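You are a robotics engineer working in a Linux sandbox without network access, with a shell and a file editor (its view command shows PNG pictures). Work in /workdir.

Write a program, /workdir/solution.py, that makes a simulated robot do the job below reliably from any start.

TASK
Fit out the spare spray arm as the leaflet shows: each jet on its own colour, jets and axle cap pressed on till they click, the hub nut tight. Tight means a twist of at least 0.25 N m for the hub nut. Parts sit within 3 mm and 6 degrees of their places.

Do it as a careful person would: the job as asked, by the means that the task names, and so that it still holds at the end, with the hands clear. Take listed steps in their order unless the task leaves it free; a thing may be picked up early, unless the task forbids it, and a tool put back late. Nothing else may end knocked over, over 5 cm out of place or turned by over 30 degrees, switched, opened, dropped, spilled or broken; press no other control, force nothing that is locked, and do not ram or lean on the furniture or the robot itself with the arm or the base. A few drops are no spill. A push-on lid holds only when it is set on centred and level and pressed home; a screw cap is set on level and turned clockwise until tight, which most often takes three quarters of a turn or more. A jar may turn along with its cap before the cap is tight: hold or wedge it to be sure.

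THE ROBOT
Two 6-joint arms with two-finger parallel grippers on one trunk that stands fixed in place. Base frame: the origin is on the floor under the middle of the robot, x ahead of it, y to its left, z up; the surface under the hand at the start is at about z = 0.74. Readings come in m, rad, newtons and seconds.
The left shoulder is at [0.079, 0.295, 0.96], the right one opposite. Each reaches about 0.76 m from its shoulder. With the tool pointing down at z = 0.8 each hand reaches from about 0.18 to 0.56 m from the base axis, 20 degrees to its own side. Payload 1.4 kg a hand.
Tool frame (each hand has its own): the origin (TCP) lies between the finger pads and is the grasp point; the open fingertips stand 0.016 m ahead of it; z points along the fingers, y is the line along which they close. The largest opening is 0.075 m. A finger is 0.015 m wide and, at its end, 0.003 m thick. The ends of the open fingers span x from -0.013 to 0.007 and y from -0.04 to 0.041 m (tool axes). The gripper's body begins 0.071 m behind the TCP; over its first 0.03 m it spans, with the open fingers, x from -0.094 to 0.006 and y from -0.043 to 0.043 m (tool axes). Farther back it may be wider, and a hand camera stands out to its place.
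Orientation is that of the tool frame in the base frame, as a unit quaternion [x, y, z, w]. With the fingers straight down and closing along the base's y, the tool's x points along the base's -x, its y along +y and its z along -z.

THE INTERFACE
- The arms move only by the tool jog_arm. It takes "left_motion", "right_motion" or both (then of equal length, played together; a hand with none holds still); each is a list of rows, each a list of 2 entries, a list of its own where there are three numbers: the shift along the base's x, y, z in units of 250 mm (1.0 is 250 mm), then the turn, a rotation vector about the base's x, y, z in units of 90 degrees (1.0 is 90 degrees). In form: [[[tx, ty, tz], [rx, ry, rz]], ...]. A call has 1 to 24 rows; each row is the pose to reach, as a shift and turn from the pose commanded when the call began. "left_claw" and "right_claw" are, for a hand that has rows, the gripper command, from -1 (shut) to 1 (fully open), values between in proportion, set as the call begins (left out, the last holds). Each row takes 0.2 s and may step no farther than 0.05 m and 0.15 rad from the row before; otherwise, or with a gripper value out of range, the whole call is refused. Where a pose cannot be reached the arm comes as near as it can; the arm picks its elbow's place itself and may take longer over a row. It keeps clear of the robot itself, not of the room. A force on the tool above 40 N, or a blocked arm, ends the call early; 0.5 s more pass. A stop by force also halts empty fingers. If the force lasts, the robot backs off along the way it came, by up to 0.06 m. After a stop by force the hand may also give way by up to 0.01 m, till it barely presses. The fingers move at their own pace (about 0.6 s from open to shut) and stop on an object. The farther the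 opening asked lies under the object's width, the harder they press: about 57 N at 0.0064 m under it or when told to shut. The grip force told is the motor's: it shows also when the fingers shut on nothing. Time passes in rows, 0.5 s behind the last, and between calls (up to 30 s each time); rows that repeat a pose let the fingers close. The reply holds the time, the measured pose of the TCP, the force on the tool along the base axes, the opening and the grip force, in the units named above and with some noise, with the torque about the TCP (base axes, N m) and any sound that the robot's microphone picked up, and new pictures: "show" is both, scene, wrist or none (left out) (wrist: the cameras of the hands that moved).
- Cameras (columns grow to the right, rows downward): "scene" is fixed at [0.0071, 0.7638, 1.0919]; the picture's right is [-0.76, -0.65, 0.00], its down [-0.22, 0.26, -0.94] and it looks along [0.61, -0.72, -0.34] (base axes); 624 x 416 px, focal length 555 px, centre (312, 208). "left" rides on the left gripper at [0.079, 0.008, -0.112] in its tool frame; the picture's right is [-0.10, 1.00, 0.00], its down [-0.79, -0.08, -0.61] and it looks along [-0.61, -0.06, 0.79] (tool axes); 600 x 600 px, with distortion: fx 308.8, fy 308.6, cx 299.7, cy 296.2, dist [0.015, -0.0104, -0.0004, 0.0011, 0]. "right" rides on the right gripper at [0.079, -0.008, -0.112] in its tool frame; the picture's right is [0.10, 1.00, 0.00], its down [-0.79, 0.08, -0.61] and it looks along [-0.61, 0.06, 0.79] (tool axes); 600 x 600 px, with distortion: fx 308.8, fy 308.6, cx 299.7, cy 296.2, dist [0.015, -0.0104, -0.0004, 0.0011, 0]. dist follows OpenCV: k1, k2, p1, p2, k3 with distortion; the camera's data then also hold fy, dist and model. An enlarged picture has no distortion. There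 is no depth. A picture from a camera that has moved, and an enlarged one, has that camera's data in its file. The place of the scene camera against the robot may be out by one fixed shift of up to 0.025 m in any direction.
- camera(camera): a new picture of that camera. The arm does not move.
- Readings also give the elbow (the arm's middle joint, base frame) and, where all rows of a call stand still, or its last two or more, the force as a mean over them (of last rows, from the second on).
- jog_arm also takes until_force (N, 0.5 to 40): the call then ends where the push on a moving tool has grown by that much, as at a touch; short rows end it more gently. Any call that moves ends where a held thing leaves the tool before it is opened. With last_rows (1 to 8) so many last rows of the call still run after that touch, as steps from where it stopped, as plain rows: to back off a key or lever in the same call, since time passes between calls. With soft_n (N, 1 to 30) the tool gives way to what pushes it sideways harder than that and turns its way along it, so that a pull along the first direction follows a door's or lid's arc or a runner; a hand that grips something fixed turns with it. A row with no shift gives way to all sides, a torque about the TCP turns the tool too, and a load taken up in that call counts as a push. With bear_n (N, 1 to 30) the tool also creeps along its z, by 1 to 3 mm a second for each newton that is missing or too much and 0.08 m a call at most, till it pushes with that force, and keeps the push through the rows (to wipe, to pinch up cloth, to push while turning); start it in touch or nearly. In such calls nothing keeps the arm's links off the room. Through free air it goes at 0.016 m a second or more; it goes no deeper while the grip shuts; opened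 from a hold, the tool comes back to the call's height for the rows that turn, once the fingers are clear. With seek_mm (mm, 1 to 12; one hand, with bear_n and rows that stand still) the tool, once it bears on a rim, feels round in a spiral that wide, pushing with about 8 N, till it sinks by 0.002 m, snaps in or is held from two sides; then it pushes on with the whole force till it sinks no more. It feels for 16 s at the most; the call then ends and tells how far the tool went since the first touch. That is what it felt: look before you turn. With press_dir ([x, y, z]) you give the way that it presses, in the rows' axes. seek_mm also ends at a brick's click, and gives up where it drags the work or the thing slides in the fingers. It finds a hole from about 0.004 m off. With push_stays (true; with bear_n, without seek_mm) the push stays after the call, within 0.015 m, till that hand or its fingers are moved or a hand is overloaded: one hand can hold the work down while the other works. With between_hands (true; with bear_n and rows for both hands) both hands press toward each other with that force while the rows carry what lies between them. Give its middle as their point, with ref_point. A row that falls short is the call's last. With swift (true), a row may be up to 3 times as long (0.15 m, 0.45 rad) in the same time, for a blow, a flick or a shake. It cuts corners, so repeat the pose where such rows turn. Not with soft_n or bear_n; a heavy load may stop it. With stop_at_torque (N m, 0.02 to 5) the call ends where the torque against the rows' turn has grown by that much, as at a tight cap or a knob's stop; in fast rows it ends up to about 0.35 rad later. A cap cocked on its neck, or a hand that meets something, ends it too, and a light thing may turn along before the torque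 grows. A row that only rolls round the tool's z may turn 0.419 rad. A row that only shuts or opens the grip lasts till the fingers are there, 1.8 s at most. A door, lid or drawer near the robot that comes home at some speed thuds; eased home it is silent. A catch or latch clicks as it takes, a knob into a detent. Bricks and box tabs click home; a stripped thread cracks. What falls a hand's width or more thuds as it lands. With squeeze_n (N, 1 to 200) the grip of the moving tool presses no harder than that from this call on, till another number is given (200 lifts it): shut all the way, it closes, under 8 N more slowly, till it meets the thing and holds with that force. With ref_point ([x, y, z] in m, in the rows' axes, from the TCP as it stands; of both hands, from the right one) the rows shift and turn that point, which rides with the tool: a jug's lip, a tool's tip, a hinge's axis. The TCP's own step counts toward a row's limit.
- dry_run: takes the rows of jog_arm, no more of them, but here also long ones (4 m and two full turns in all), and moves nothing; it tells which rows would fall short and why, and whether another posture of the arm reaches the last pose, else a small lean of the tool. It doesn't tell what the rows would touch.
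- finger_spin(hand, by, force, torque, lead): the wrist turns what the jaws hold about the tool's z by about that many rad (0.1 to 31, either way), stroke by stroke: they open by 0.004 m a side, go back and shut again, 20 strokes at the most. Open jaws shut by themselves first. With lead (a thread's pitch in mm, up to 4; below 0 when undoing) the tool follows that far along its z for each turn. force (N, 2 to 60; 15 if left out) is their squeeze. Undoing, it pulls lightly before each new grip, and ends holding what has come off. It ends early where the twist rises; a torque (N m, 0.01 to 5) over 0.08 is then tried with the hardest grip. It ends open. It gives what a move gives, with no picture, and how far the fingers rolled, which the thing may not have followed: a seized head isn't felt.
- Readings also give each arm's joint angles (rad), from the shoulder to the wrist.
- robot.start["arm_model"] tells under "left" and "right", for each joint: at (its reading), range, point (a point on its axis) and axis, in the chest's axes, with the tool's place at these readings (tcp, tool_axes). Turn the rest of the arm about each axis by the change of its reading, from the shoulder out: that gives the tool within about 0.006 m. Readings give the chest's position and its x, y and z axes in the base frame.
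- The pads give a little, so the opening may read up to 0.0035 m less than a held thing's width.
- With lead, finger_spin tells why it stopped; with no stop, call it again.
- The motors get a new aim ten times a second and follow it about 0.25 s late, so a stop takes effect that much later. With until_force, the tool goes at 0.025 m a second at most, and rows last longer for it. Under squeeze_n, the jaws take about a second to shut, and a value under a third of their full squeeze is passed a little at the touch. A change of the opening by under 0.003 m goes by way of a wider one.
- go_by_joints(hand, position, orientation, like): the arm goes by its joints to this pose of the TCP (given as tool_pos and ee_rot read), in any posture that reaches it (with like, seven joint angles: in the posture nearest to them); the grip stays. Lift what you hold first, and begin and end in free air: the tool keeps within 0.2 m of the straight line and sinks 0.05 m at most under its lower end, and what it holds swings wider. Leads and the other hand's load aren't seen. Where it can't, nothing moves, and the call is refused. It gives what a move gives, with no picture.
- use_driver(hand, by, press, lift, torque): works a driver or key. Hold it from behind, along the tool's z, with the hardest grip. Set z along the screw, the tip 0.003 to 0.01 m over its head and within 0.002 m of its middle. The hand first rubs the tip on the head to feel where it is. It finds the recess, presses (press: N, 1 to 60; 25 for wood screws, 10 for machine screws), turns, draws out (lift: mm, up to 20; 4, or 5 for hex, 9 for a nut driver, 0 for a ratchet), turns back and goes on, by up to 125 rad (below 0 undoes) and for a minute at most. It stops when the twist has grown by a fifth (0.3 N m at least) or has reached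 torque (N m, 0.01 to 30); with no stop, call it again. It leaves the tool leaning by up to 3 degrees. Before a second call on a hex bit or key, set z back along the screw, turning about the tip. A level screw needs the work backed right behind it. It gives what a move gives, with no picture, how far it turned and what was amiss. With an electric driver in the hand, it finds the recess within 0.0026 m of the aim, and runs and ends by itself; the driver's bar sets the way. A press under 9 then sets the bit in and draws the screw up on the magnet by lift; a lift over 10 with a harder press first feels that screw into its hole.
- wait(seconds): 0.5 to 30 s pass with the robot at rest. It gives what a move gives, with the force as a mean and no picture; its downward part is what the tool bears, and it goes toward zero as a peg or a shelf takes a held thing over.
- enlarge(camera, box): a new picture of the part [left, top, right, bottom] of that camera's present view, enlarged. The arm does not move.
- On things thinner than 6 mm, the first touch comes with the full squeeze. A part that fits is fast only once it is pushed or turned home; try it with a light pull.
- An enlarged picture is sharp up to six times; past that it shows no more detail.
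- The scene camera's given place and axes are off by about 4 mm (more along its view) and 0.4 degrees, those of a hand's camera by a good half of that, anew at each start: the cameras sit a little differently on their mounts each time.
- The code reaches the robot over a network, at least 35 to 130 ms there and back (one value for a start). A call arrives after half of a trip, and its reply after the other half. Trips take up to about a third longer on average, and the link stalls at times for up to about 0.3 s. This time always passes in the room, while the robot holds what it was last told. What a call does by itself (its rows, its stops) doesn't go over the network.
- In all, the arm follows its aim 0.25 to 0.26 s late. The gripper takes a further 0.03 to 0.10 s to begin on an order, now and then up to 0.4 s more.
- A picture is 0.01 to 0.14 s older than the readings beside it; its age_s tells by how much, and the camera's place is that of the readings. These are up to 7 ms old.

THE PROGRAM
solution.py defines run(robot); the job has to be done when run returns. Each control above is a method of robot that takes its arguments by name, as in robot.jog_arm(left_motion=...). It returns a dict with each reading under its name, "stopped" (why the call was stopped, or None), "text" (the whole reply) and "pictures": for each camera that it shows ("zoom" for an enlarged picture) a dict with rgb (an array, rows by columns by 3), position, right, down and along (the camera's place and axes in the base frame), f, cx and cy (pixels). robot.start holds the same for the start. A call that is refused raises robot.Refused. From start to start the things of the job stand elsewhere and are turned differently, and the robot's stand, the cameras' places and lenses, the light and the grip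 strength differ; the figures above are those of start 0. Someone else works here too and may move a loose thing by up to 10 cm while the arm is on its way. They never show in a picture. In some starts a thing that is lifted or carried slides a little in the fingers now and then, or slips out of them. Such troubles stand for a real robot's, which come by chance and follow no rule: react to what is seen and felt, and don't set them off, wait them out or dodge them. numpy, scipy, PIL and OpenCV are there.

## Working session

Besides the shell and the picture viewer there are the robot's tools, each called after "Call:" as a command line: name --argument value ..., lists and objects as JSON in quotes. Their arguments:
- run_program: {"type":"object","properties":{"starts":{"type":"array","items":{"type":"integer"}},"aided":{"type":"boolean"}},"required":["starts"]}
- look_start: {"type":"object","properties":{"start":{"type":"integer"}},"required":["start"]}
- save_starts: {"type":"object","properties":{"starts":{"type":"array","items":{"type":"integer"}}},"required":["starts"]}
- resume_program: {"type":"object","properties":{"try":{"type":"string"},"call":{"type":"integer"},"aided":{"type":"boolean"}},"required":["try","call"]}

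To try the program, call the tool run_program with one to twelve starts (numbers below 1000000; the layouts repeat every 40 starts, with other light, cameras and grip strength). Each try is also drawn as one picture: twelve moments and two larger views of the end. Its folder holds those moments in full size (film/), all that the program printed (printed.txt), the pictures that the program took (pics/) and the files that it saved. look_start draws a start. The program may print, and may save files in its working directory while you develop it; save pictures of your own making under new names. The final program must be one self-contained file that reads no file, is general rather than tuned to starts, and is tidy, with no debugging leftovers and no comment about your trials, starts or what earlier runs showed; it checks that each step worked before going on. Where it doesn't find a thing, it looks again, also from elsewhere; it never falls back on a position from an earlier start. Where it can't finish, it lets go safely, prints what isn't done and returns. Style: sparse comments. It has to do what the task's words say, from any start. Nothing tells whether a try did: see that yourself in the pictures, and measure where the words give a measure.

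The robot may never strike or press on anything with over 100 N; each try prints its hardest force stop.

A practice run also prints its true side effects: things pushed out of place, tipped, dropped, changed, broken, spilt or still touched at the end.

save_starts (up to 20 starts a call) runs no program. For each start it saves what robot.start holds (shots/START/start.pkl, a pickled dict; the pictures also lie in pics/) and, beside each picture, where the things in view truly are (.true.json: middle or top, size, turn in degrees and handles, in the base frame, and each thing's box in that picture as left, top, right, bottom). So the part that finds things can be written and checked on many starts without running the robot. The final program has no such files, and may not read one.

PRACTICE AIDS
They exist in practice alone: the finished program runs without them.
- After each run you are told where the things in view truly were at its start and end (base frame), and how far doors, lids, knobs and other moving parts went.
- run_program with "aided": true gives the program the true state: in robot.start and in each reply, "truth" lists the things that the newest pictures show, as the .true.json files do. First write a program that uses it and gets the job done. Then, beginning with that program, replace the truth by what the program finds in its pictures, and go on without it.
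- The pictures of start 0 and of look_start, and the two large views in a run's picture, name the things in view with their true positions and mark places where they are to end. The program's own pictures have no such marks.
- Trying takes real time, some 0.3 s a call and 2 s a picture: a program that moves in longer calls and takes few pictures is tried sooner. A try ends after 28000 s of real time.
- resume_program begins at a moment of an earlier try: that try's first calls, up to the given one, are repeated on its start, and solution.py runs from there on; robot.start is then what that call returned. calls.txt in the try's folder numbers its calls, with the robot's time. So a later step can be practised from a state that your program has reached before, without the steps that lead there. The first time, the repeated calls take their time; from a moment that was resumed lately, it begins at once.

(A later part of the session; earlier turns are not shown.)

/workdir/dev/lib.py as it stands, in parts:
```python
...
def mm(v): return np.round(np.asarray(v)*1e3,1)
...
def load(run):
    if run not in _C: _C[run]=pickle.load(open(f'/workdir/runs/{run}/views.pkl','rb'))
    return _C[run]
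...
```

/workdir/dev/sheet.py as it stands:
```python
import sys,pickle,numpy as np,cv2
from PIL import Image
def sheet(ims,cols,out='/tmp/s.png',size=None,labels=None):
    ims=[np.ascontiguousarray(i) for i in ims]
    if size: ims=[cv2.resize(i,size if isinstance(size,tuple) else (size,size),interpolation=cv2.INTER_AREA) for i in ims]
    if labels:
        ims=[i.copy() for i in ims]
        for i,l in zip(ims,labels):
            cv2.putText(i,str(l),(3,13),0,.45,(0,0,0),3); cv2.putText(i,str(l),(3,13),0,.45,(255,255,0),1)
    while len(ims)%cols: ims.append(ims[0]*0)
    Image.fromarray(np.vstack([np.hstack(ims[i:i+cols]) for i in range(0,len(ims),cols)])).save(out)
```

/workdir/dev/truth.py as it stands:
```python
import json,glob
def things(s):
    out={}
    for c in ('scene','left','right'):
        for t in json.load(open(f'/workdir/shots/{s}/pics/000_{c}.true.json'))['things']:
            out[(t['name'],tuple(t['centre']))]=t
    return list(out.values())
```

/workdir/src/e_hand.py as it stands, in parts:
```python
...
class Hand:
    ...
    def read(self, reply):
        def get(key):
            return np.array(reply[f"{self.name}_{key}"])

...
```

```bash
cd /workdir && cat src/f_job.py
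```

```text
# ---------------------------------------------------------------- the job

LEANS = np.r_[np.arange(-25, 46, 5), 48, 51, 53, 55] * DEG
FLEX = 0.25 * MM  # per newton: what the arm gives upward beyond its readings
SNUG, TIGHT = 0.38, 0.45  # N m beyond the joints' friction


def openings(shape):
    """The finger gaps for holding a part, for letting go of it and for coming down on it."""
    return shape.width, shape.width + 0.009, min(0.075, 2 * shape.radius + 0.013)


class Job:
    def __init__(self, robot):
        self.calibration = Calibration()
        self.hands = [Hand(robot, name, self.calibration) for name in ("left", "right")]
        self.bench = Bench(self.calibration)
        self.active = None
        self.lost_at = None
        self.searches = 0

    # ---- looking

    def park(self, hand):
        yaw = 45 * DEG * hand.side
        hand.travel((shoulder(hand.side) + 0.31 * about_z(yaw)[:, 0], tool_rotation(yaw)), self.bench.room())

    def use(self, hand):
        """Only one hand is over the table at a time."""
        if self.active not in (None, hand):
            self.park(self.active)
        self.active = hand
        return hand

    def nearest_hand(self, point):
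        return min(self.hands, key=lambda hand: hand.distance(point))

    def look_at(self, hand, point, height=0.28, aside=0.0):
        room = self.bench.room()
        pose = hand.vantage(point, height, room, aside)
        if pose is None:
            return None
        try:
            self.use(hand).travel(pose, room, opening=None if hand.load else 0.075)
        except Setback:
            hand.check_load()
        return hand.look()

    def sight_arm(self, view, expected=True):
        """Updates the calibration from a view; returns the spray arm's pose for that hand, or None."""
        hand, seats = view.hand, self.bench.seats
        hand.correct(view)
        if hand.load:
            part = hand.carried()
            view.hide_part(part.shape, part.pos, part.axis)
        fit = expected and fit_arm(view, *self.calibration.arm_pose(), seats, 0.02)
        if not fit or fit.support < 0.7:
            guess = spot_arm(view)
            other = guess and fit_arm(view, *guess, seats, 0.06)
            if other and other.agrees.sum() > 80 and other.support > 0.7:
                fit = other
        return self.calibration.update(hand.side, view.reading, view, fit) if fit else None

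    def sweep_for_arm(self, hand):
        """Views from high up, until one shows the spray arm; returns them and its rough place."""
        views = []
        for heading, radius in (-35, 0.36), (-10, 0.4), (-55, 0.36), (-30, 0.27), (-60, 0.42), (15, 0.33):
            yaw = heading * DEG * hand.side
            pose = shoulder(hand.side) + radius * about_z(yaw)[:, 0], tool_rotation(yaw)
            self.use(hand).travel(hand.nearest_in_reach(*pose), self.bench.room(), opening=None if hand.load else 0.075)
            views.append(hand.look())
            guess = spot_arm(views[-1])
            fit = guess and fit_arm(views[-1], *guess, self.bench.seats, 0.06)
            if fit and fit.support > 0.7:
                return views, fit.pos * [1, 1, 0] + TABLE * UP
        raise Setback("the spray arm is not to be seen")

    def survey(self):
        """Calibrates each hand on the spray arm and charts the table."""
        for hand in self.hands:
            self.park(hand)
        views = []
        for hand in self.hands[::-1]:
            own, hub = self.sweep_for_arm(hand)
            for x, y in (-0.17, 0.14), (-0.17, 0.4), (0.14, 0.42), (0.14, 0.2):
                own.append(self.look_at(hand, hub + [x, y * hand.side, 0]))
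            own = [hand.wide] + [view for view in own if view]
            hand.camera_shift = camera_shift(own)
            for view in own:
                self.sight_arm(view, expected=False)
            for y, aside in (0.05, 0), (0.1, 40), (0.1, -40):
                own.append(self.look_at(hand, hub + [0, y * hand.side, 0], 0.2, aside * DEG * hand.side))
                if own[-1]:
                    self.sight_arm(own[-1])
            views += [view for view in own if view]
        self.bench.chart([view.hand.correct(view) for view in views])

    def candidates(self, seat, least):
        """The sightings that may be a part for this seat, the handiest first."""
        wanted = sum(s.kind == seat.kind and not s.filled for s in self.bench.seats)
        parts = sorted((p for p in self.bench.parts if p.kind == seat.kind and p.weight > least),
                       key=lambda p: -p.weight)[:wanted]
        hand = self.nearest_hand(seat.point(self.calibration.arm_pose(), 0))
        return sorted(parts, key=lambda p: abs(hand.distance(p.pos) - 0.4) - 0.2 * p.weight
                      + 0.3 * ((p.pos[1] - self.calibration.arm_pose()[0][1]) * seat.xy[1] < 0))

    def search(self, seat):
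        """A part for this seat; looks round where it was last, then all over the table."""
        self.searches += 1
        aside = (0, 25, -25)[self.searches % 3] * DEG
        hub = self.calibration.arm_pose()[0]
        last = hub if self.lost_at is None else self.lost_at * [1, 1, 0] + TABLE * UP
        spots = hub + grid([-0.2, -0.03, 0.16], np.arange(-0.5, 0.51, 0.2), [0])
        for spot in [last] + sorted(spots, key=lambda s: norm(s - last) + ((s - hub)[1] * (last - hub)[1] < 0) * 0.1):
            if self.candidates(seat, 0.35):
                break
            view = self.look_at(self.nearest_hand(spot), spot, 0.26, aside)
            if view:
                self.sight_arm(view)
                self.bench.scan(view.hand.correct(view))
        for part in self.candidates(seat, 0.35) or self.candidates(seat, 0):
            return part
        raise Setback(f"no {seat.kind} is to be seen")

    def examine(self, hand, part):
        """Measures a loose part in a close view, however it lies."""
        view = hand.look_closely(part.middle(), part.shape.radius + 0.02)
        fit = resting_part(view, part.kind, part.middle(), self.bench.rests(part.kind, part.pos))
        if fit is None:
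            self.bench.parts.remove(part)
            self.lost_at = part.pos
            raise Setback(f"the {part.kind} is not where it was seen")
        part.pos, part.axis, part.weight = fit.pos, fit.rot[:, 2], 1.0
        if part.axis[2] > np.cos(8 * DEG):
            part.axis = UP

    def measure_load(self, hand):
        """Finds how the load sits in the fingers."""
        hand.load = Part(hand.load.kind, hand.load.pos * [1, 0, 1], unit(hand.load.axis * [1, 0, 1]))
        part = hand.carried()
        view = hand.look_closely(part.middle(), 1.3 * part.shape.radius + 0.01)
        fit = held_part(view, part.kind, part.pos, part.axis)
        if fit is None:
            raise Setback(f"the {part.kind} sits badly in the fingers")
        hand.load = Part(part.kind, (fit.pos - view.tool[0]) @ view.tool[1], fit.rot[:, 2] @ view.tool[1])

    # ---- picking up and setting down

    def grip_spot(self, part):
        if part.axis is UP:
            return part.pos + UP * part.shape.bite
        low = part.shape.hull(part.pos, part.axis)[:, 2].min()
        return np.r_[part.middle()[:2], max(low + 2 * MM, part.middle()[2] - 6 * MM)]

    def seat_stances(self, hand, seat, leans, room=None):
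        arm = self.calibration.arm_pose()
        spot = seat.point(arm, seat.stop + max(seat.shape.bite, 2 * MM))
        others = (placed(np.vstack([STUBS, HUB]), arm) - spot)[:, :2]
        others = unit(others[(norm(others, axis=1) > 0.01) & (norm(others, axis=1) < 0.17)])

        def blindness(yaws):
            """The gripper hides from its camera what lies beyond it."""
            return 0.3 * np.clip(3 - (others @ [np.cos(yaws), np.sin(yaws)] < 0.45).sum(0), 0, 3)

        return hand.stances(spot, openings(seat.shape)[1:2], room or self.bench.room_at(seat), leans,
                            rise=seat.top - seat.stop + 0.012, drawback=blindness)

    def pick_stances(self, hand, part, leans, yaws=None):
        spot, room = self.grip_spot(part), self.bench.room(part)
        spot[2] = max(spot[2], self.bench.floor(spot) + 2.5 * MM)
        gaps = np.linspace(*openings(part.shape)[::2], 3)
        if yaws is None and spot[0] < 0.3:
            heading, across = bearing(spot, hand.side), 4 * (hand.distance(spot) > 0.4)
            return sorted((cost + across, yaw, lean) for aside in np.arange(-100, 101, 20) * DEG
                          for cost, yaw, lean in hand.stances(spot, gaps, room, leans, [heading + aside]))
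        return hand.stances(spot, gaps, room, leans, yaws)

    def first_clear(self, plans, part):
        """The cheapest of the plans (cost, hand, yaw, lean, ...) that keeps off the robot's body."""
        spot, room = self.grip_spot(part), self.bench.room(part)
        plans = [(cost + extra, margin, *plan) for cost, *plan in plans for margin, extra in ((0.015, 0), (0.003, 2))]
        for _, margin, hand, yaw, lean, put_lean in sorted(plans, key=lambda p: p[0])[:250]:
            if spot[0] < 0.32:
                if hand is not self.active:
                    self.use(None)
                if not hand.clears_robot(grip_pose(spot - margin * unit(spot * [1, 1, 0]), yaw, lean), room):
                    continue
            return hand, yaw, lean, put_lean
        raise Setback(f"the {part.kind} is out of reach")

    def plan_pick(self, part, seat, stance=None):
        """Hand, yaw and lean for picking a part, and the lean for setting it down if it needs a new grip."""
        plans = []
        for hand in self.hands:
            if hand.distance(part.pos) < 0.76:
                for cost, yaw, lean, put_lean in (self.carryings(hand, part, seat) if part.axis is UP
                                                  else self.rightings(hand, part)):
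                    if stance:
                        cost += 1.5 * (hand is not stance[0]) + 0.5 * min(1, abs(wrap(yaw - stance[1])) + abs(lean - stance[2]))
                    plans.append((cost + 0.3 * (hand is not self.active), hand, yaw, lean, put_lean))
        return self.first_clear(plans, part)

    def carryings(self, hand, part, seat):
        """Ways to take an upright part to its seat, or else to a place in between."""
        seating = {lean: cost for cost, _, lean in self.seat_stances(hand, seat, LEANS[LEANS < 41 * DEG])}
        for cost, yaw, lean in self.pick_stances(hand, part, LEANS):
            if seating.get(lean, np.inf) < 3 + 4 * part.regrips:
                yield cost + seating[lean], yaw, lean, None
            else:
                yield cost + 3 + 4 * part.regrips, yaw, lean, lean

    def rightings(self, hand, part):
        """Ways to grip a toppled part across its axis, so that a change of lean tips it up."""
        tilt, heading = angle_between(part.axis, UP), np.arctan2(part.axis[1], part.axis[0])
        for way, limit in (1, 50 * DEG), (-1, -40 * DEG):
            yaws = None if tilt > 165 * DEG else [heading + (way < 0) * np.pi]
            for cost, yaw, lean in self.pick_stances(hand, part, np.r_[np.r_[-40, -35, -30] * DEG, LEANS], yaws):
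                change = min(tilt, way * (limit - lean))
                if tilt - change < 0.75 * np.arctan2(2 * part.shape.radius, part.shape.height):
                    cost += 4 * (tilt - change)
                elif tilt > 140 * DEG:
                    cost += 10 * (tilt - change)
                else:
                    cost, change = cost + 10, 0
                yield cost, yaw, lean, lean + way * change

    def pick(self, hand, part, yaw, lean):
        """From above the part: down, shut and up."""
        spot, floor = self.grip_spot(part), self.bench.floor(part.pos)
        flat = part.shape.bite < 0 and spot[2] < floor + 4 * MM
        pose = grip_pose(spot, yaw, lean)
        above = hand.pose()[0][2] - pose[0][2]
        hand.go(raised(pose, above), raised(pose, 0.005), step=0.008, opening=openings(part.shape)[2])
        if not hand.lower(np.zeros(3), pose[0] - UP * 0.005 * flat, 0.003):
            hand.ease_off()
            if hand.pose()[0][2] > pose[0][2] + 0.004:
                raise Setback(f"the fingers came down on something beside the {part.kind}")
        pos, rot = hand.pose()
        hand.grip(0)
        self.bench.parts.remove(part)
        hand.load = Part(part.kind, (part.pos - pos) @ rot * [1, 0, 1], unit(part.axis @ rot * [1, 0, 1]))
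        hand.check_load()
        hand.shift(UP * 0.02, step=0.007)
        hand.check_load()

    def let_go(self, hand, rise):
        opening, hand.load = openings(hand.load.shape)[1], None
        hand.ease_off()
        hand.grip(max(opening, hand.gap + 0.009))
        hand.shift(UP * rise, step=0.01)

    def set_down(self, hand, taker, lean=None):
        """Sets the load on a free place that the taker can reach."""
        load, room = hand.load, self.bench.room()
        lean = yaw_and_lean(hand.pose()[1])[1] if lean is None else lean

        def pose_of(spot, yaw, lean):
            rot = tool_rotation(yaw, lean)
            low = (np.vstack([load.shape.hull(load.pos, load.axis), FINGER]) @ rot.T)[:, 2].min()
            return spot - np.r_[(rot @ load.middle())[:2], low], rot

        plans = [(cost + 0.1 * rank, spot, yaw) for rank, spot in enumerate(self.bench.free_spots([hand, taker]))
                 for cost, yaw, _ in hand.stances(spot + UP * MM, openings(load.shape)[1:2], room, [lean], pose_of=pose_of)]
        if not plans:
            raise Setback(f"there is no room to set the {load.kind} down")
        pose = pose_of(*min(plans, key=lambda p: p[0])[1:], lean)
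        hand.travel(raised(pose, 0.012), room)
        hand.lower(np.zeros(3), pose[0] - UP * 0.012, 0.003)
        hand.ease_off()
        hand.check_load()
        part = hand.carried()
        if part.axis[2] > 0.7:
            part.pos, part.axis = np.r_[part.pos[:2], TABLE], UP
        self.bench.parts.append(part)
        self.let_go(hand, 0.03)
        return part

    def fetch(self, seat):
        """Returns a hand that holds a part for this seat in a grip fit for putting it on."""
        for _ in range(8):
            part = self.search(seat)
            hand, yaw, lean, _ = self.plan_pick(part, seat)
            seen_at, opening = part.middle(), openings(part.shape)[2]
            over = raised(grip_pose(self.grip_spot(part), yaw, lean), 0.06)
            self.use(hand).travel(hand.nearest_in_reach(*over), self.bench.room(), opening=opening + 0.02)
            self.bench.scan(hand.look())
            if part not in self.candidates(seat, 0):
                self.lost_at = seen_at
                continue
            for _ in range(3):
                height = part.shape.hull(part.pos, part.axis)[:, 2].max() + 0.012
                over = grip_pose(np.r_[self.grip_spot(part)[:2], max(height, TABLE + 0.036)], yaw, lean)
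                self.use(hand).travel(hand.nearest_in_reach(*over), self.bench.room(), opening=opening)
                self.examine(hand, part)
                hand, yaw, lean, put_lean = self.plan_pick(part, seat, (hand, yaw, lean))
                if hand is self.active and norm(turn_of(tool_rotation(yaw, lean) @ hand.pose()[1].T)) < 13 * DEG:
                    break
            else:
                continue
            self.pick(hand, part, yaw, lean)
            if put_lean is None:
                return hand
            taker = hand if part.axis is not UP else self.nearest_hand(seat.point(self.calibration.arm_pose(), 0))
            self.set_down(hand, taker, put_lean).regrips = part.regrips + (part.axis is UP)
        raise Setback(f"no {seat.kind} could be picked up")

    # ---- putting on

    def find_arm(self, hand):
        """Looks for the spray arm from farther off."""
        view = self.look_at(hand, self.calibration.arm_pose()[0] + [0, 0.05 * hand.side, 0], 0.24)
        if not (view and self.sight_arm(view)):
            self.sight_arm(self.sweep_for_arm(hand)[0][-1])

    def line_up(self, hand, seat):
        """Brings the load upright over the seat's post; returns the post's place at table height."""
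        looked_round = False
        for _ in range(6):
            lean = yaw_and_lean(swing(hand.carried().axis, UP) @ hand.pose()[1])[1]
            stances = self.seat_stances(hand, seat, [lean]) or self.seat_stances(hand, seat, [lean + 2 * DEG])
            if not stances:
                raise Setback(f"the {seat.kind} cannot be put on in this grip")
            rot = tool_rotation(*stances[0][1:])
            over = seat.point(self.calibration.arm_pose(), seat.top + 0.012)
            if norm(hand.at(hand.load.pos) - over) < 0.02 and norm(turn_of(rot @ hand.pose()[1].T)) < 0.3:
                hand.go((over - rot @ hand.load.pos, rot), step=0.01)
            else:
                hand.travel((over - rot @ hand.load.pos, rot), self.bench.room())
            self.measure_load(hand)
            arm = self.sight_arm(hand.look()) or looked_round and self.calibration.arm_pose()
            part, looked_round = hand.carried(), not arm
            if not arm:
                self.find_arm(hand)
            elif norm((seat.point(arm, seat.top) - part.pos)[:2]) < 0.006 and part.axis[2] > np.cos(3 * DEG):
                return seat.point(arm, seat.top) - UP * seat.top
        raise Setback(f"the {seat.kind} could not be lined up")

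    def foot_height(self, hand, base):
        return hand.at(hand.load.pos)[2] - base[2] + FLEX * max(hand.force[2], 0)

    def push_home(self, hand, seat, base):
        """Sinks the load down the post and leaves it there; if it is held up, lifts it off and returns False."""
        def clicked():
            return seat.clicks and ("snap" in hand.sounds or "click" in hand.sounds)

        bottom = base + UP * (seat.stop - 0.012)
        hand.lower(hand.load.pos, bottom, 0.003, until=clicked)
        if seat.clicks and not clicked() and self.foot_height(hand, base) < seat.top - 0.002:
            hand.lower(hand.load.pos, bottom, 0.003, force=22, until=clicked)
        hand.check_load()
        seat.clicked = clicked()
        if seat.clicked:
            hand.lower(hand.load.pos, bottom, 0.002)
        elif not -0.007 < self.foot_height(hand, base) - seat.stop < min(0.006, (seat.top - seat.stop) / 2):
            hand.ease_off()
            hand.shift(UP * (seat.top + 0.008 - self.foot_height(hand, base)), step=0.005)
            return False
        self.let_go(hand, seat.top - seat.stop + 0.025)
        seat.filled, seat.level = True, seat.stop
        return True

    def put_on(self, hand, seat):
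        for aim in np.array([(0, 0, 0), (0, 0, 0), (1.2, 0, 0), (-1.2, 0, 0), (0, 1.2, 0), (0, -1.2, 0)]) * MM:
            base = self.line_up(hand, seat) + about_z(yaw_and_lean(hand.pose()[1])[0]) @ aim
            hand.sounds, seat.tried = "", True
            hand.lower(hand.load.pos, base + UP * (seat.top + 0.001), 0.002)
            if self.push_home(hand, seat, base):
                return
        raise Setback(f"the {seat.kind} would not go on")

    def height_on(self, hand, seat, arm):
        """How high the foot of the part on the seat's post is, or None if none shows."""
        view = hand.look_closely(seat.point(arm, (seat.foot + seat.top + seat.shape.height) / 2), seat.shape.radius + 0.022)
        fit = part_on_post(view, seat.kind, seat.point(arm, seat.foot), seat.top - seat.foot)
        return fit and fit.pos[2] - seat.point(arm, 0)[2]

    def inspect(self, seat):
        """The hand that looked at a seat, and the height of the part there or None."""
        hand, misses = self.active, 0
        for aside in None, 0, 30, -30, 0:
            if aside is None:
                view = hand and hand.look()
            else:
                point = seat.point(self.calibration.arm_pose(), 0)
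                hand = self.nearest_hand(point)
                view = self.look_at(hand, point, 0.21, aside * DEG)
            arm = view and self.sight_arm(view)
            if arm and view.sees(seat.point(arm, seat.foot)):
                height = self.height_on(hand, seat, arm)
                misses += not height
                if height or misses > seat.filled and aside is not None:
                    return hand, height
            elif aside == -30:
                self.find_arm(hand)
        raise Setback("the spray arm is not to be seen")

    def take_hold(self, hand, part, yaw, lean):
        """Grips a part that sits on the spray arm."""
        pose = grip_pose(self.grip_spot(part), yaw, lean)
        hand.go(raised(pose, max(0.005, hand.pose()[0][2] - pose[0][2])), raised(pose, 0.005), step=0.008)
        hand.lower(np.zeros(3), pose[0], 0.003)
        hand.ease_off()
        pos, rot = hand.pose()
        hand.grip(0)
        if hand.gap < 0.6 * part.shape.width:
            raise Setback(f"the fingers missed the {part.kind}")
        return Part(part.kind, (part.pos - pos) @ rot, UP @ rot)

    def hover_at(self, hand, seat, yaw, lean, room):
        """Comes over a part on its post with open fingers; returns it as this hand finds it."""
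        for _ in range(2):
            over = seat.point(self.calibration.arm_pose(), max(seat.top, seat.level + seat.shape.height) + 0.012)
            hand.travel(grip_pose(over, yaw, lean), room, opening=openings(seat.shape)[2])
            arm = self.sight_arm(hand.look())
            moved = norm((seat.point(arm, 0) - over)[:2]) if arm else np.inf
            if moved < 0.006:
                return Part(seat.kind, seat.point(arm, seat.level))
            if moved > 0.02:
                break
        raise Setback("the spray arm is not where it was")

    def press_again(self, hand, seat):
        for _, yaw, lean in self.seat_stances(hand, seat, LEANS)[:1]:
            part = self.hover_at(hand, seat, yaw, lean, self.bench.room())
            hand.load, hand.sounds = self.take_hold(hand, part, yaw, lean), ""
            seat.filled = False
            if not self.push_home(hand, seat, part.pos - UP * seat.level):
                self.put_on(hand, seat)

    def fill(self, seat):
        """Works at a seat until its part is seen to be home."""
        trouble, pressed = None, False
        for _ in range(14):
            try:
                hand, height = self.inspect(seat) if seat.tried else (None, None)
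                seat.tried = seat.filled = bool(height or seat.clicked)
                if not seat.filled:
                    self.put_on(self.fetch(seat), seat)
                elif seat.clicked or height < seat.stop + 0.003 and (pressed or not seat.clicks):
                    if seat.stop > seat.foot:
                        seat.level = height
                        self.tighten(seat)
                    seat.done, seat.level = True, seat.foot
                    return
                else:
                    pressed, seat.level = True, height
                    self.press_again(hand, seat)
            except Setback as setback:
                trouble = setback
                self.free_hands()
        raise trouble or Setback(f"the {seat.kind} does not sit right")

    def free_hands(self):
        for hand in self.hands:
            hand.ease_off()
            if hand.holds():
                with suppress(Setback):
                    self.set_down(hand, hand)
            if hand.holds():
                hand.lower(np.zeros(3), hand.pose()[0] - 0.15 * UP, 0.004)
            if hand.load:
                self.lost_at = hand.pose()[0]
                self.let_go(hand, 0.02)

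    # ---- the nut

    def plan_strokes(self, hand, seat, room):
        """The lean and the widest range of yaws in which the hand can turn the nut."""
        spot = seat.point(self.calibration.arm_pose(), seat.stop)
        yaws = bearing(spot, hand.side) + np.arange(-90, 91, 10) * DEG
        points, best = hand.outline([0.055]), (0, None)
        for lean in np.arange(0, 46, 5) * DEG:
            poses = [grip_pose(spot, yaw, lean) for yaw in yaws]
            good = [hand.reaches(*pose, 0.008) and hand.reaches(*raised(pose, 0.03))
                    and room.cost(points @ pose[1].T + pose[0]) < 0.2 for pose in poses]
            for i, j in grid(*[np.arange(len(yaws))] * 2):
                if 2 < j - i <= 11 and all(good[i:j + 1]):
                    score = 2 + yaws[j] - yaws[i] - 2 * lean - 0.1 * abs(yaws[i] + yaws[j])
                    best = max(best, (score, (lean, yaws[j], yaws[i])), key=lambda b: b[0])
        if best[1] is None:
            raise Setback("there is no room to turn the nut")
        return best[1]

    def hold_arm(self, helper):
        """Holds the spray arm down by the jet at the helper's end."""
        arm, end = self.calibration.arm_pose(), self.bench.seats[0 if helper.side > 0 else len(STUBS) - 1]
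        heights = self.bench.room_at(end).heights
        paint(heights, arm[0] + circle(0.115, 0, 24)[0], 0.4)
        for _, yaw, lean in self.seat_stances(helper, end, LEANS, Room(heights)):
            self.take_hold(helper, self.hover_at(helper, end, yaw, lean, self.bench.room()), yaw, lean)
            return helper.shift(-UP * 0.002)
        raise Setback("there is no room to hold the spray arm")

    def tighten(self, seat):
        """One hand holds the spray arm; the other turns the nut."""
        hand = self.nearest_hand(self.calibration.arm_pose()[0])
        helper = self.use(self.hands[hand is self.hands[0]])
        try:
            self.hold_arm(helper)
            heights = self.bench.room_at(seat).heights
            paint(heights, helper.outline([0.02]) @ helper.pose()[1].T + helper.pose()[0], 0.4)
            lean, first, last = self.plan_strokes(hand, seat, Room(heights))
            nut = self.hover_at(hand, seat, first, lean, Room(np.maximum(heights, self.bench.heights())))
            self.turn_nut(hand, seat, nut, lean, first, last)
        finally:
            for each in hand, helper:
                each.glide([each.reading], opening=each.gap + 0.012)
                each.shift(UP * 0.03, step=0.01)
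                self.park(each)
            self.active = None

    def turn_nut(self, hand, seat, nut, lean, first, last):
        home, idle = nut.pos, [0.15]
        for _ in range(40):
            self.take_hold(hand, nut, first, lean)
            twist = self.stroke(hand, nut.pos, home, first - last, np.median(idle) + TIGHT)
            yaw = yaw_and_lean(hand.pose()[1])[0]
            hand.glide([hand.reading], opening=0.056)
            hand.go(*[grip_pose(self.grip_spot(nut) + UP * 0.005, back, lean)
                      for back in np.linspace(yaw, first, 2 + int(abs(first - yaw) / 0.11))])
            arm = self.sight_arm(hand.look()) or self.calibration.arm_pose()
            height = self.height_on(hand, seat, arm)
            if not height:
                raise Setback("the nut is not to be seen on the hub")
            nut, seat.level = Part("nut", seat.point(arm, height)), height
            if twist < np.median(idle) + TIGHT:
                idle.append(np.clip(twist, 0, 0.3))
            elif height < seat.foot + 0.0025:
                return
        raise Setback("the nut does not get tight")

    def stroke(self, hand, centre, home, angle, twist):
        """Turns the gripped nut clockwise, easing it toward home, up to that twist; returns the twist felt."""
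        pos, rot = true_pose(*hand.command, hand.side, self.calibration.errors(hand.side))
        drift = np.clip(home - centre, -0.004, 0.004) * [1, 1, 0]

        def turned(by):
            return hand.motor(centre + about_z(-by) @ (pos - centre) + drift * by / angle - UP * 0.002, about_z(-by) @ rot)

        if hand.glide([turned(by) for by in np.linspace(0, angle, 1 + int(angle / 0.09))[1:]], stop_at_torque=SNUG):
            by = wrap(yaw_and_lean(rot)[0] - yaw_and_lean(hand.pose()[1])[0])
            for by in np.arange(by + 0.03, min(by + 0.4, angle + 0.1), 0.03):
                if hand.play([turned(by)] * 3) or hand.moment[2] >= twist:
                    break
        return hand.moment[2]

    def work(self):
        self.survey()
        for seat in self.bench.seats:
            self.fill(seat)

    def withdraw(self):
        self.free_hands()
        self.use(None)


def run(robot):
    job = Job(robot)
    try:
        job.work()
    except Setback as setback:
        print(f"Not done: {', '.join(seat.kind for seat in job.bench.seats if not seat.done)} ({setback}).")
    try:
        job.withdraw()
    except Setback as setback:
        print(f"The hands may not be clear ({setback}).")
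```

```bash
cd /workdir && cat dev/dbg.py dev/ed.py dev/sum.sh dev/lg.sh dev/lib.py dev/vw.py dev/tight.py
```

```text
# ================= dev only
import pickle, time, traceback
np.set_printoptions(precision=2, suppress=True, linewidth=200)
LOGF = open('log.txt', 'w'); VIEWS = []; FITS = []; DEPTH = [0]; STATE = dict(clock=0, calls=0, truth=[])
def log(*a): print(' '.join(' '.join(str(x) for x in a).split(' ')), file=LOGF, flush=True)
def mm(v): return '(' + ','.join('%.1f' % x for x in np.ravel(v) * 1e3) + ')'
def nn(v, f='%.1f'): return '(' + ','.join(f % x for x in np.ravel(v)) + ')'
def show(x):
    if isinstance(x, Hand): return x.name[0].upper()
    if isinstance(x, View): return 'v%d' % x.id
    if isinstance(x, Seat): return 'seat[%s %d]' % (x.kind, x.xy[1] * 1e3)
    if isinstance(x, Part): return '%s%s%s w%.2f' % (x.kind, mm(x.pos), '' if x.axis is UP else nn(x.axis, '%.2f'), x.weight)
    if isinstance(x, Fit): return 'fit%s%s s%.2f n%d q%.2f' % (mm(x.pos), nn(x.rot[:, 2], '%.2f'), x.support, x.agrees.sum(), getattr(x, 'quality', 0))
    if isinstance(x, Room): return ''
    if isinstance(x, np.ndarray): return mm(x) if x.ndim == 1 else 'R' + nn(turn_of(x) / DEG)
    if isinstance(x, (float, np.floating)): return '%.3f' % x
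    if isinstance(x, (list, tuple)): return '[' + ' '.join(show(y) for y in x) + ']'
    return str(x)
def trace(owner, name, enter=False, after=None):
    f = owner[name] if isinstance(owner, dict) else getattr(owner, name); k = 0 if isinstance(owner, dict) else 1
    def g(*a, **o):
        head = ' '.join(show(x) for x in a[k:])
        if enter: log('%s>%s %s t%.0f c%d' % (' ' * DEPTH[0], name, head, STATE['clock'], STATE['calls']))
        DEPTH[0] += 1
        try: r = f(*a, **o)
        except Setback as e:
            if not hasattr(e, 'told'): e.told = 1; log('SETBACK in', name, head, ':', e, 't%.0f' % STATE['clock'])
            raise
        finally: DEPTH[0] -= 1
        if not enter or after: log('%s%s %s = %s %s' % (' ' * DEPTH[0], name, head, show(r), after(r, *a) if after else ''))
        return r
    owner.__setitem__(name, g) if isinstance(owner, dict) else setattr(owner, name, g)
_vo = Hand.view_of
def view_of(self, picture):
    v = _vo(self, picture); v.id = len(VIEWS)
    VIEWS.append(dict(pic={**picture, 'rgb': None}, call=STATE['calls'], tool=v.tool, mount=v.mount, gap=v.gap, hand=self.name, reading=self.reading, clock=STATE['clock'], truth=STATE['truth'], arm=self.calibration.arm_pose(), seats=[s.filled and s.level for s in STATE.get('seats', [])], load=self.load and (self.load.kind, self.load.pos, self.load.axis)))
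    return v
Hand.view_of = view_of
_bi = Bench.__init__
def bi(self, c): _bi(self, c); STATE['seats'] = self.seats
Bench.__init__ = bi
_pl = Hand.play
def play(self, poses, opening=None, **o):
    r = _pl(self, poses, opening, **o); p, rot = self.pose()
    extra = [l for l in self.reply['text'].split('\n') if not l.startswith(('clock', 'left_', 'right_', 'chest')) and 'joints allow' not in l]
    log('!' if r or extra else '\t', self.name[0], self.reply['clock'], 'n%d' % len(poses), mm(p), nn(np.array(yaw_and_lean(rot)) / DEG), 'lag' + mm(self.reading[0] - poses[-1][0]), nn(turn_of(self.reading[1] @ poses[-1][1].T) / DEG), 'F' + nn(self.force), 'M' + nn(self.moment, '%.2f'), 'gap' + mm(self.gap), o or '', r or '', extra or '')
    return r
Hand.play = play
class Spy:
    def __init__(s, r): s.r, s.start, s.Refused = r, r.start, r.Refused
    def __getattr__(s, n):
        def f(**k):
            if STATE['calls'] > 1700: raise RuntimeError('too long')
            r = getattr(s.r, n)(**k); STATE['calls'] += 1; STATE['clock'] = r.get('clock', STATE['clock']); STATE['truth'] = r.get('truth') or STATE['truth']; return r
        return f
def true_at(seat):
    T = STATE['truth']; a = [t for t in T if t['name'] == 'spare spray arm']
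    if not a: return ''
    R = about_z((a[0]['yaw'] + 90) * DEG); out = []
    for t in T:
        if seat.kind.split()[0] in t['name'] and 'yaw' in t:
            d = (np.array(t['centre']) - a[0]['centre']) @ R - np.r_[seat.xy, 0]; d[2] = t['centre'][2] - TABLE - seat.shape.height / 2
            if norm(d[:2]) < .02: out.append('TRUE%s tilt%d yaw%d' % (mm(d), t['tilt'], t['yaw']))
    return ' '.join(out) + ' arm%s%d' % (mm(a[0]['centre'][:2]), a[0]['yaw'] + 90)
def keep(tag):
    def f(r, view, kind, *a):
        if r: FITS.append((tag, view.id, kind, r.pos, r.rot, r.quality, a))
        else: FITS.append((tag, view.id, kind, None, None, 0, a))
        return ''
    return f
for n in 'fill tighten set_down press_again free_hands pick'.split(): trace(Job, n, True)
trace(Job, 'survey', True, lambda r, j: show(j.bench.parts) + show([t[0] for t in j.bench.trays]) + show([h.camera_shift for h in j.hands]))
for n in 'plan_pick sight_arm plan_strokes'.split(): trace(Job, n)
trace(Job, 'measure_load', after=lambda r, j, h: show(h.load))
trace(Job, 'height_on', after=lambda r, j, h, s, a: ('h%.1f ' % (r * 1e3) if r else '') + true_at(s))
trace(Job, 'stroke')
trace(Job, 'push_home', after=lambda r, j, h, s, b: true_at(s))
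trace(Job, 'foot_height', after=lambda r, j, h, b: mm(h.at(h.load.pos) - b))
for n in 'resting_part held_part part_on_post'.split(): trace(globals(), n, after=keep(n))
_run = run
def run(robot):
    t = time.process_time()
    try: _run(Spy(robot))
    except Exception: log('CRASH', traceback.format_exc())
    log('DONE', sum(s.done for s in STATE['seats'])); print('done', sum(s.done for s in STATE['seats']))
    log('END cpu %.0f clock %.0f' % (time.process_time() - t, STATE['clock']))
    pickle.dump(VIEWS, open('views.pkl', 'wb')); pickle.dump(FITS, open('fits.pkl', 'wb'))
import glob
def sub(old, new):
    hits=[p for p in glob.glob('/workdir/src/*.py') if old in open(p).read()]
    assert len(hits)==1 and open(hits[0]).read().count(old)==1, (len(hits), old)
    s=open(hits[0]).read(); open(hits[0],'w').write(s.replace(old,new))
def span(start, end, new):
    hits=[p for p in glob.glob('/workdir/src/*.py') if start in open(p).read()]
    assert len(hits)==1 and open(hits[0]).read().count(start)==1, (len(hits), start)
    s=open(hits[0]).read(); i=s.index(start); j=s.index(end,i+1) if end else len(s)
    open(hits[0],'w').write(s[:i]+new+s[j:])
#!/bin/bash
# sum.sh NNN : one block per start
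for d in /workdir/runs/$1_*; do echo "== $(basename $d) $(grep -E '^(DONE|END)' $d/log.txt | tr '\n' ' ') setdowns $(grep -c '>set_down' $d/log.txt) pushfail $(grep -cE 'push_home.*= False' $d/log.txt) again $(grep -c '>press_again' $d/log.txt) noarm $(grep -cE 'sight_arm v[0-9]{2,3} = None' $d/log.txt)"; grep -E '^(SETBACK|CRASH|[A-Za-z]*Error)' $d/log.txt | sed -E 's/SETBACK in //; s/\([-0-9.,]*\)//g' | cut -c1-${3:-140} | head -${2:-5}; done
#!/bin/bash
# lg.sh RUN 'from' 'to' : part of a log
sed -E "s/,? ?\"(left|right) joints allow[^\"]*\",? ?//; s/ +\[\]$//" /workdir/runs/$1/log.txt | awk "/$2/{f=1} f{print} f&&/$3/&&NR>n+1&&s{exit} f{s=1}" | cut -c1-${4:-220}
import sys,glob,pickle
sys.path.insert(0,'/workdir/dev')
for _f in sorted(glob.glob('/workdir/src/*.py')): exec(compile(open(_f).read(),_f,'exec'))
from sheet import sheet
from truth import things
np.set_printoptions(precision=2, suppress=True, linewidth=200)
def mm(v): return np.round(np.asarray(v)*1e3,1)
_C={}
def load(run):
    if run not in _C: _C[run]=pickle.load(open(f'/workdir/runs/{run}/views.pkl','rb'))
    return _C[run]
from vw import img
def view(run,i):
    d=load(run)[i]; v=View({**d['pic'],'rgb':img(run,i)},d['tool'],d['mount'],d['gap']); v.d=d; return v
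def draw(v,fits,crop=None):
    im=v.rgb.astype(np.uint8).copy()
    for f in fits:
        for p,a,s in zip(v.project(f.points),f.agrees,f.shown):
            cv2.circle(im,tuple(np.round(p*8).astype(int).tolist()),10,(0,255,0) if a else (255,0,0) if s else (0,128,255),-1,cv2.LINE_AA,3)
    return im
NAME={'seal':'hub seal','bush':'bearing bush','nut':'hub nut','washer':'thrust washer','disc':'spray disc','cap':'axle cap','red jet':'red spray jet','blue jet':'blue spray jet','yellow jet':'yellow spray jet'}
def offline(run,n=None):
    vs=[view(run,i) for i in range(n or len(load(run)))]; cal=Calibration()
    for h,sd in(('left',1),('right',-1)):
        w=[v for v in vs if v.d['hand']==h]; sh=camera_shift(w)
        for v in w:
            v.side=sd; v.mount=(v.mount[0]+sh,v.mount[1]); v.set_tool(true_pose(*v.d['reading'],sd,cal.errors(sd))); g=spot_arm(v); f=g and fit_arm(v,*g,Bench(cal).seats,.06)
            if f and f.agrees.sum()>100 and f.support>.7: cal.update(sd,v.d['reading'],v,f)
    for v in vs: v.set_tool(true_pose(*v.d['reading'],v.side,cal.errors(v.side)))
    return vs,cal
def truth_in(cal,start):
    T=things(start%40); a=[t for t in T if t['name']=='spare spray arm'][0]; p,r=cal.arm_pose(); R=r@about_z(-(a['yaw']+90)*DEG)
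    return [dict(t,pos=(p+R@(np.r_[t['centre'][:2],TABLE]-np.r_[a['centre'][:2],TABLE]))[:2]) for t in T]
import sys,pickle,cv2,glob,os,numpy as np
sys.path.insert(0,'/workdir/dev')
from sheet import sheet
_F={}
def files(run):
    if run not in _F: _F[run]=sorted((f for f in glob.glob(f'/workdir/runs/{run}/pics/*.png') if 'scene' not in f),key=lambda f:(int(os.path.basename(f).split('_')[0]),f))
    return _F[run]
def img(run,i): return cv2.imread(files(run)[i])[...,::-1].copy()
if __name__=='__main__':
    cols=int(sys.argv[1]); size=int(sys.argv[2]); ims=[];labs=[]
    if os.path.exists('/tmp/s.png'): os.remove('/tmp/s.png')
    for a in sys.argv[3:]:
        run,ids=a.split(':')
        for i in ids.split(','):
            for j in (range(int(i.split('-')[0]),int(i.split('-')[1])+1) if '-' in i else [int(i)]):
                if j<len(files(run)): ims.append(img(run,j)); labs.append(f"{run.split('start')[1]}:{j}")
    sheet(ims,cols,size=size,labels=labs)
from lib import *
K={v:k for k,v in NAME.items()}
rows=[];far=[];near=[];pp=[];missing=[]
for s in range(40):
    T=things(s); trays=[t for t in T if 'tray' in t['name']]; P=[t for t in T if t['name'] in K]
    if len(P)<13 or len(trays)<2: missing.append((s,len(P),len(trays)))
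    a=[t for t in T if t['name']=='spare spray arm'][0]['centre']
    for sd,nm in((1,'grey'),(-1,'beige')):
        if not any(nm in t['name'] for t in trays): trays.append(dict(centre=[a[0]-.0255,a[1]+sd*.335,0],yaw=-90,name='guess'))
    for t in P:
        k=K[t['name']]; c=np.array(t['centre']); R=SHAPES[k].radius
        for tr in trays:
            d=np.abs((c-tr['centre'])@about_z((tr['yaw']+90)*DEG))[:2]-TRAY_HALF
            sd=norm(np.maximum(d,0))+min(d.max(),0)
            gap=sd-R if sd>0 else -sd-.003-R
            if gap<.005: rows.append('%d %s %s %.0f%s'%(s,k,'out' if sd>0 else 'in',gap*1e3,'?'*(tr['name']=='guess')))
        for u in P:
            g=norm(c[:2]-u['centre'][:2])-R-SHAPES[K[u['name']]].radius
            if id(u)<id(t) and g<.012: pp.append('%d %s/%s %.0f'%(s,k,K[u['name']],g*1e3))
        r=min(norm((c-shoulder(sd))[:2]) for sd in(1,-1))
        if r>.665: far.append('%d %s %.3f'%(s,k,r))
        if c[0]<.225: near.append('%d %s %.3f,%.3f'%(s,k,*c[:2]))
for l in rows,pp,far,near,missing: print(len(l),l)
print([t for t in things(33) if 'tray' in t['name'] or 'leaflet' in t['name']])
```

```bash
cd /workdir && python3 - <<'E'
import sys; sys.path.insert(0,'dev')
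from lib import *
for run,ids in (('014_start19',(24,32)),('014_start11',(63,)),('014_start22',(44,52)),('014_start18',(18,))):
    V=load(run)
    L=open(f'runs/{run}/calls.txt').read().splitlines()
    for i in ids:
        d=V[i]; print(run,i,d['call'],d['clock'],d['pic'].get('age_s'),d['hand'],mm(d['reading'][0]))
        for l in L[d['call']-2:d['call']+1]: print('   ',l[:150])
E
grep -n -B3 -A1 'sight_arm v24 ' runs/014_start19/log.txt | cut -c1-220; ls runs/014_start19/pics | head -80 | tr '\n' ' '
```

```text
014_start19 24 71 104.2 0.103 left [599.9 326.1 810.5]
    70 104.2 s jog_arm
    71 104.2 s camera
    72 106.2 s jog_arm
014_start19 32 107 137.6 0.115 left [567.7 180.4 816.3]
    106 137.6 s jog_arm
    107 137.6 s camera
    108 139.2 s jog_arm
014_start11 63 279 330.2 0.025 right [340.  189.2 844.7]
    278 330.2 s jog_arm
    279 330.3 s camera
    280 337.0 s jog_arm
014_start22 44 182 218.8 0.042 right [ 706.6 -557.8  840.7]
    181 218.8 s jog_arm
    182 218.9 s camera
    183 220.6 s jog_arm
014_start22 52 229 268.1 0.018 right [ 616.9 -484.9  837.3]
    228 268.1 s jog_arm
    229 268.2 s camera
    230 269.9 s jog_arm
014_start18 18 37 64.3 0.114 left [567.7 272.3 954.1]
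    36 64.3 s jog_arm
    37 64.3 s camera
    38 66.8 s jog_arm
000_left.json 000_left.png 000_right.json 000_right.png 000_scene.json 000_scene.png 005_right.json 005_right.png 008_right.json 008_right.png 010_right.json 010_right.png 013_right.json 013_right.png 015_right.json 015_right.png 018_right.json 018_right.png 020_right.json 020_right.png 023_right.json 023_right.png 027_left.json 027_left.png 029_left.json 029_left.png 032_left.json 032_left.png 034_left.json 034_left.png 037_left.json 037_left.png 039_left.json 039_left.png 042_left.json 042_left.png 044_left.json 044_left.png 051_left.json 051_left.png 053_zoom.json 053_zoom.png 063_zoom.json 063_zoom.png 064_left.json 064_left.png 082_left.json 082_left.png 083_zoom.json 083_zoom.png 086_left.json 086_left.png 088_left.json 088_left.png 090_left.json 090_left.png 093_zoom.json 093_zoom.png 103_zoom.json 103_zoom.png 104_left.json 104_left.png 123_left.json 123_left.png 124_zoom.json 124_zoom.png 127_left.json 127_left.png 129_zoom.json 129_zoom.png 136_zoom.json 136_zoom.png 137_left.json 137_left.png 156_left.json 156_left.png 157_zoom.json 157_zoom.png 162_left.json 162_left.png 
```

```bash
cd /workdir && grep -E ' (10[2-9]|13[5-9])\.[0-9] n' runs/014_start19/log.txt | cut -c1-200 | head -20; grep -E ' (32[5-9]|33[0-9])\.[0-9] n' runs/014_start11/log.txt | cut -c1-200 | head; sed -n 66,74p runs/014_start19/calls.txt; python3 dev/vw.py 3 500 014_start19:24,32 014_start11:63 014_start22:44,52 014_start18:18
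```

```text
	 l 104.2 n13 (614.3,322.9,815.5) (2.8,18.5) lag(-3.7,0.5,-5.4) (0.2,1.5,0.5) F(12.3,-0.8,-3.0) M(0.01,0.08,0.04) gap(48.6)   
	 l 106.2 n4 (579.7,322.3,824.9) (2.5,12.0) lag(6.1,-0.4,6.1) (-0.0,-2.0,-0.0) F(-12.4,-0.9,-0.7) M(0.01,-0.08,0.05) gap(48.6)   
	 l 108.5 n5 (621.3,325.2,817.8) (2.2,23.8) lag(-4.4,0.0,-3.2) (-0.2,1.2,-0.3) F(-3.5,-0.6,-1.6) M(0.00,0.07,0.03) gap(48.6)   
	 l 137.6 n9 (579.1,172.6,818.8) (-14.0,13.9) lag(-3.5,3.4,-1.5) (0.4,1.0,0.0) F(10.4,-3.1,-1.7) M(0.05,0.07,0.05) gap(48.8)   
	 l 139.2 n3 (594.6,164.1,803.8) (-14.4,18.2) lag(12.3,-4.8,9.9) (-0.8,-3.1,-0.3) F(-1.3,1.1,1.5) M(-0.03,-0.08,-0.02) gap(28.8)   
	 r 330.2 n21 (343.4,165.8,834.1) (68.4,16.4) lag(2.3,3.2,5.9) (1.2,-0.8,-0.4) F(-5.6,-10.0,-0.6) M(0.03,-0.06,-0.07) gap(72.1)   
	 r 338.4 n28 (277.0,-522.1,955.4) (-45.0,-1.3) lag(-2.4,-3.1,-4.9) (1.1,0.7,0.0) F(-4.0,3.9,-1.3) M(-0.04,0.02,-0.04) gap(72.1)   
66 99.0 s jog_arm
67 100.4 s jog_arm
68 100.4 s camera
69 100.5 s enlarge
70 104.2 s jog_arm
71 104.2 s camera
72 106.2 s jog_arm
73 106.2 s camera
74 108.5 s jog_arm
```

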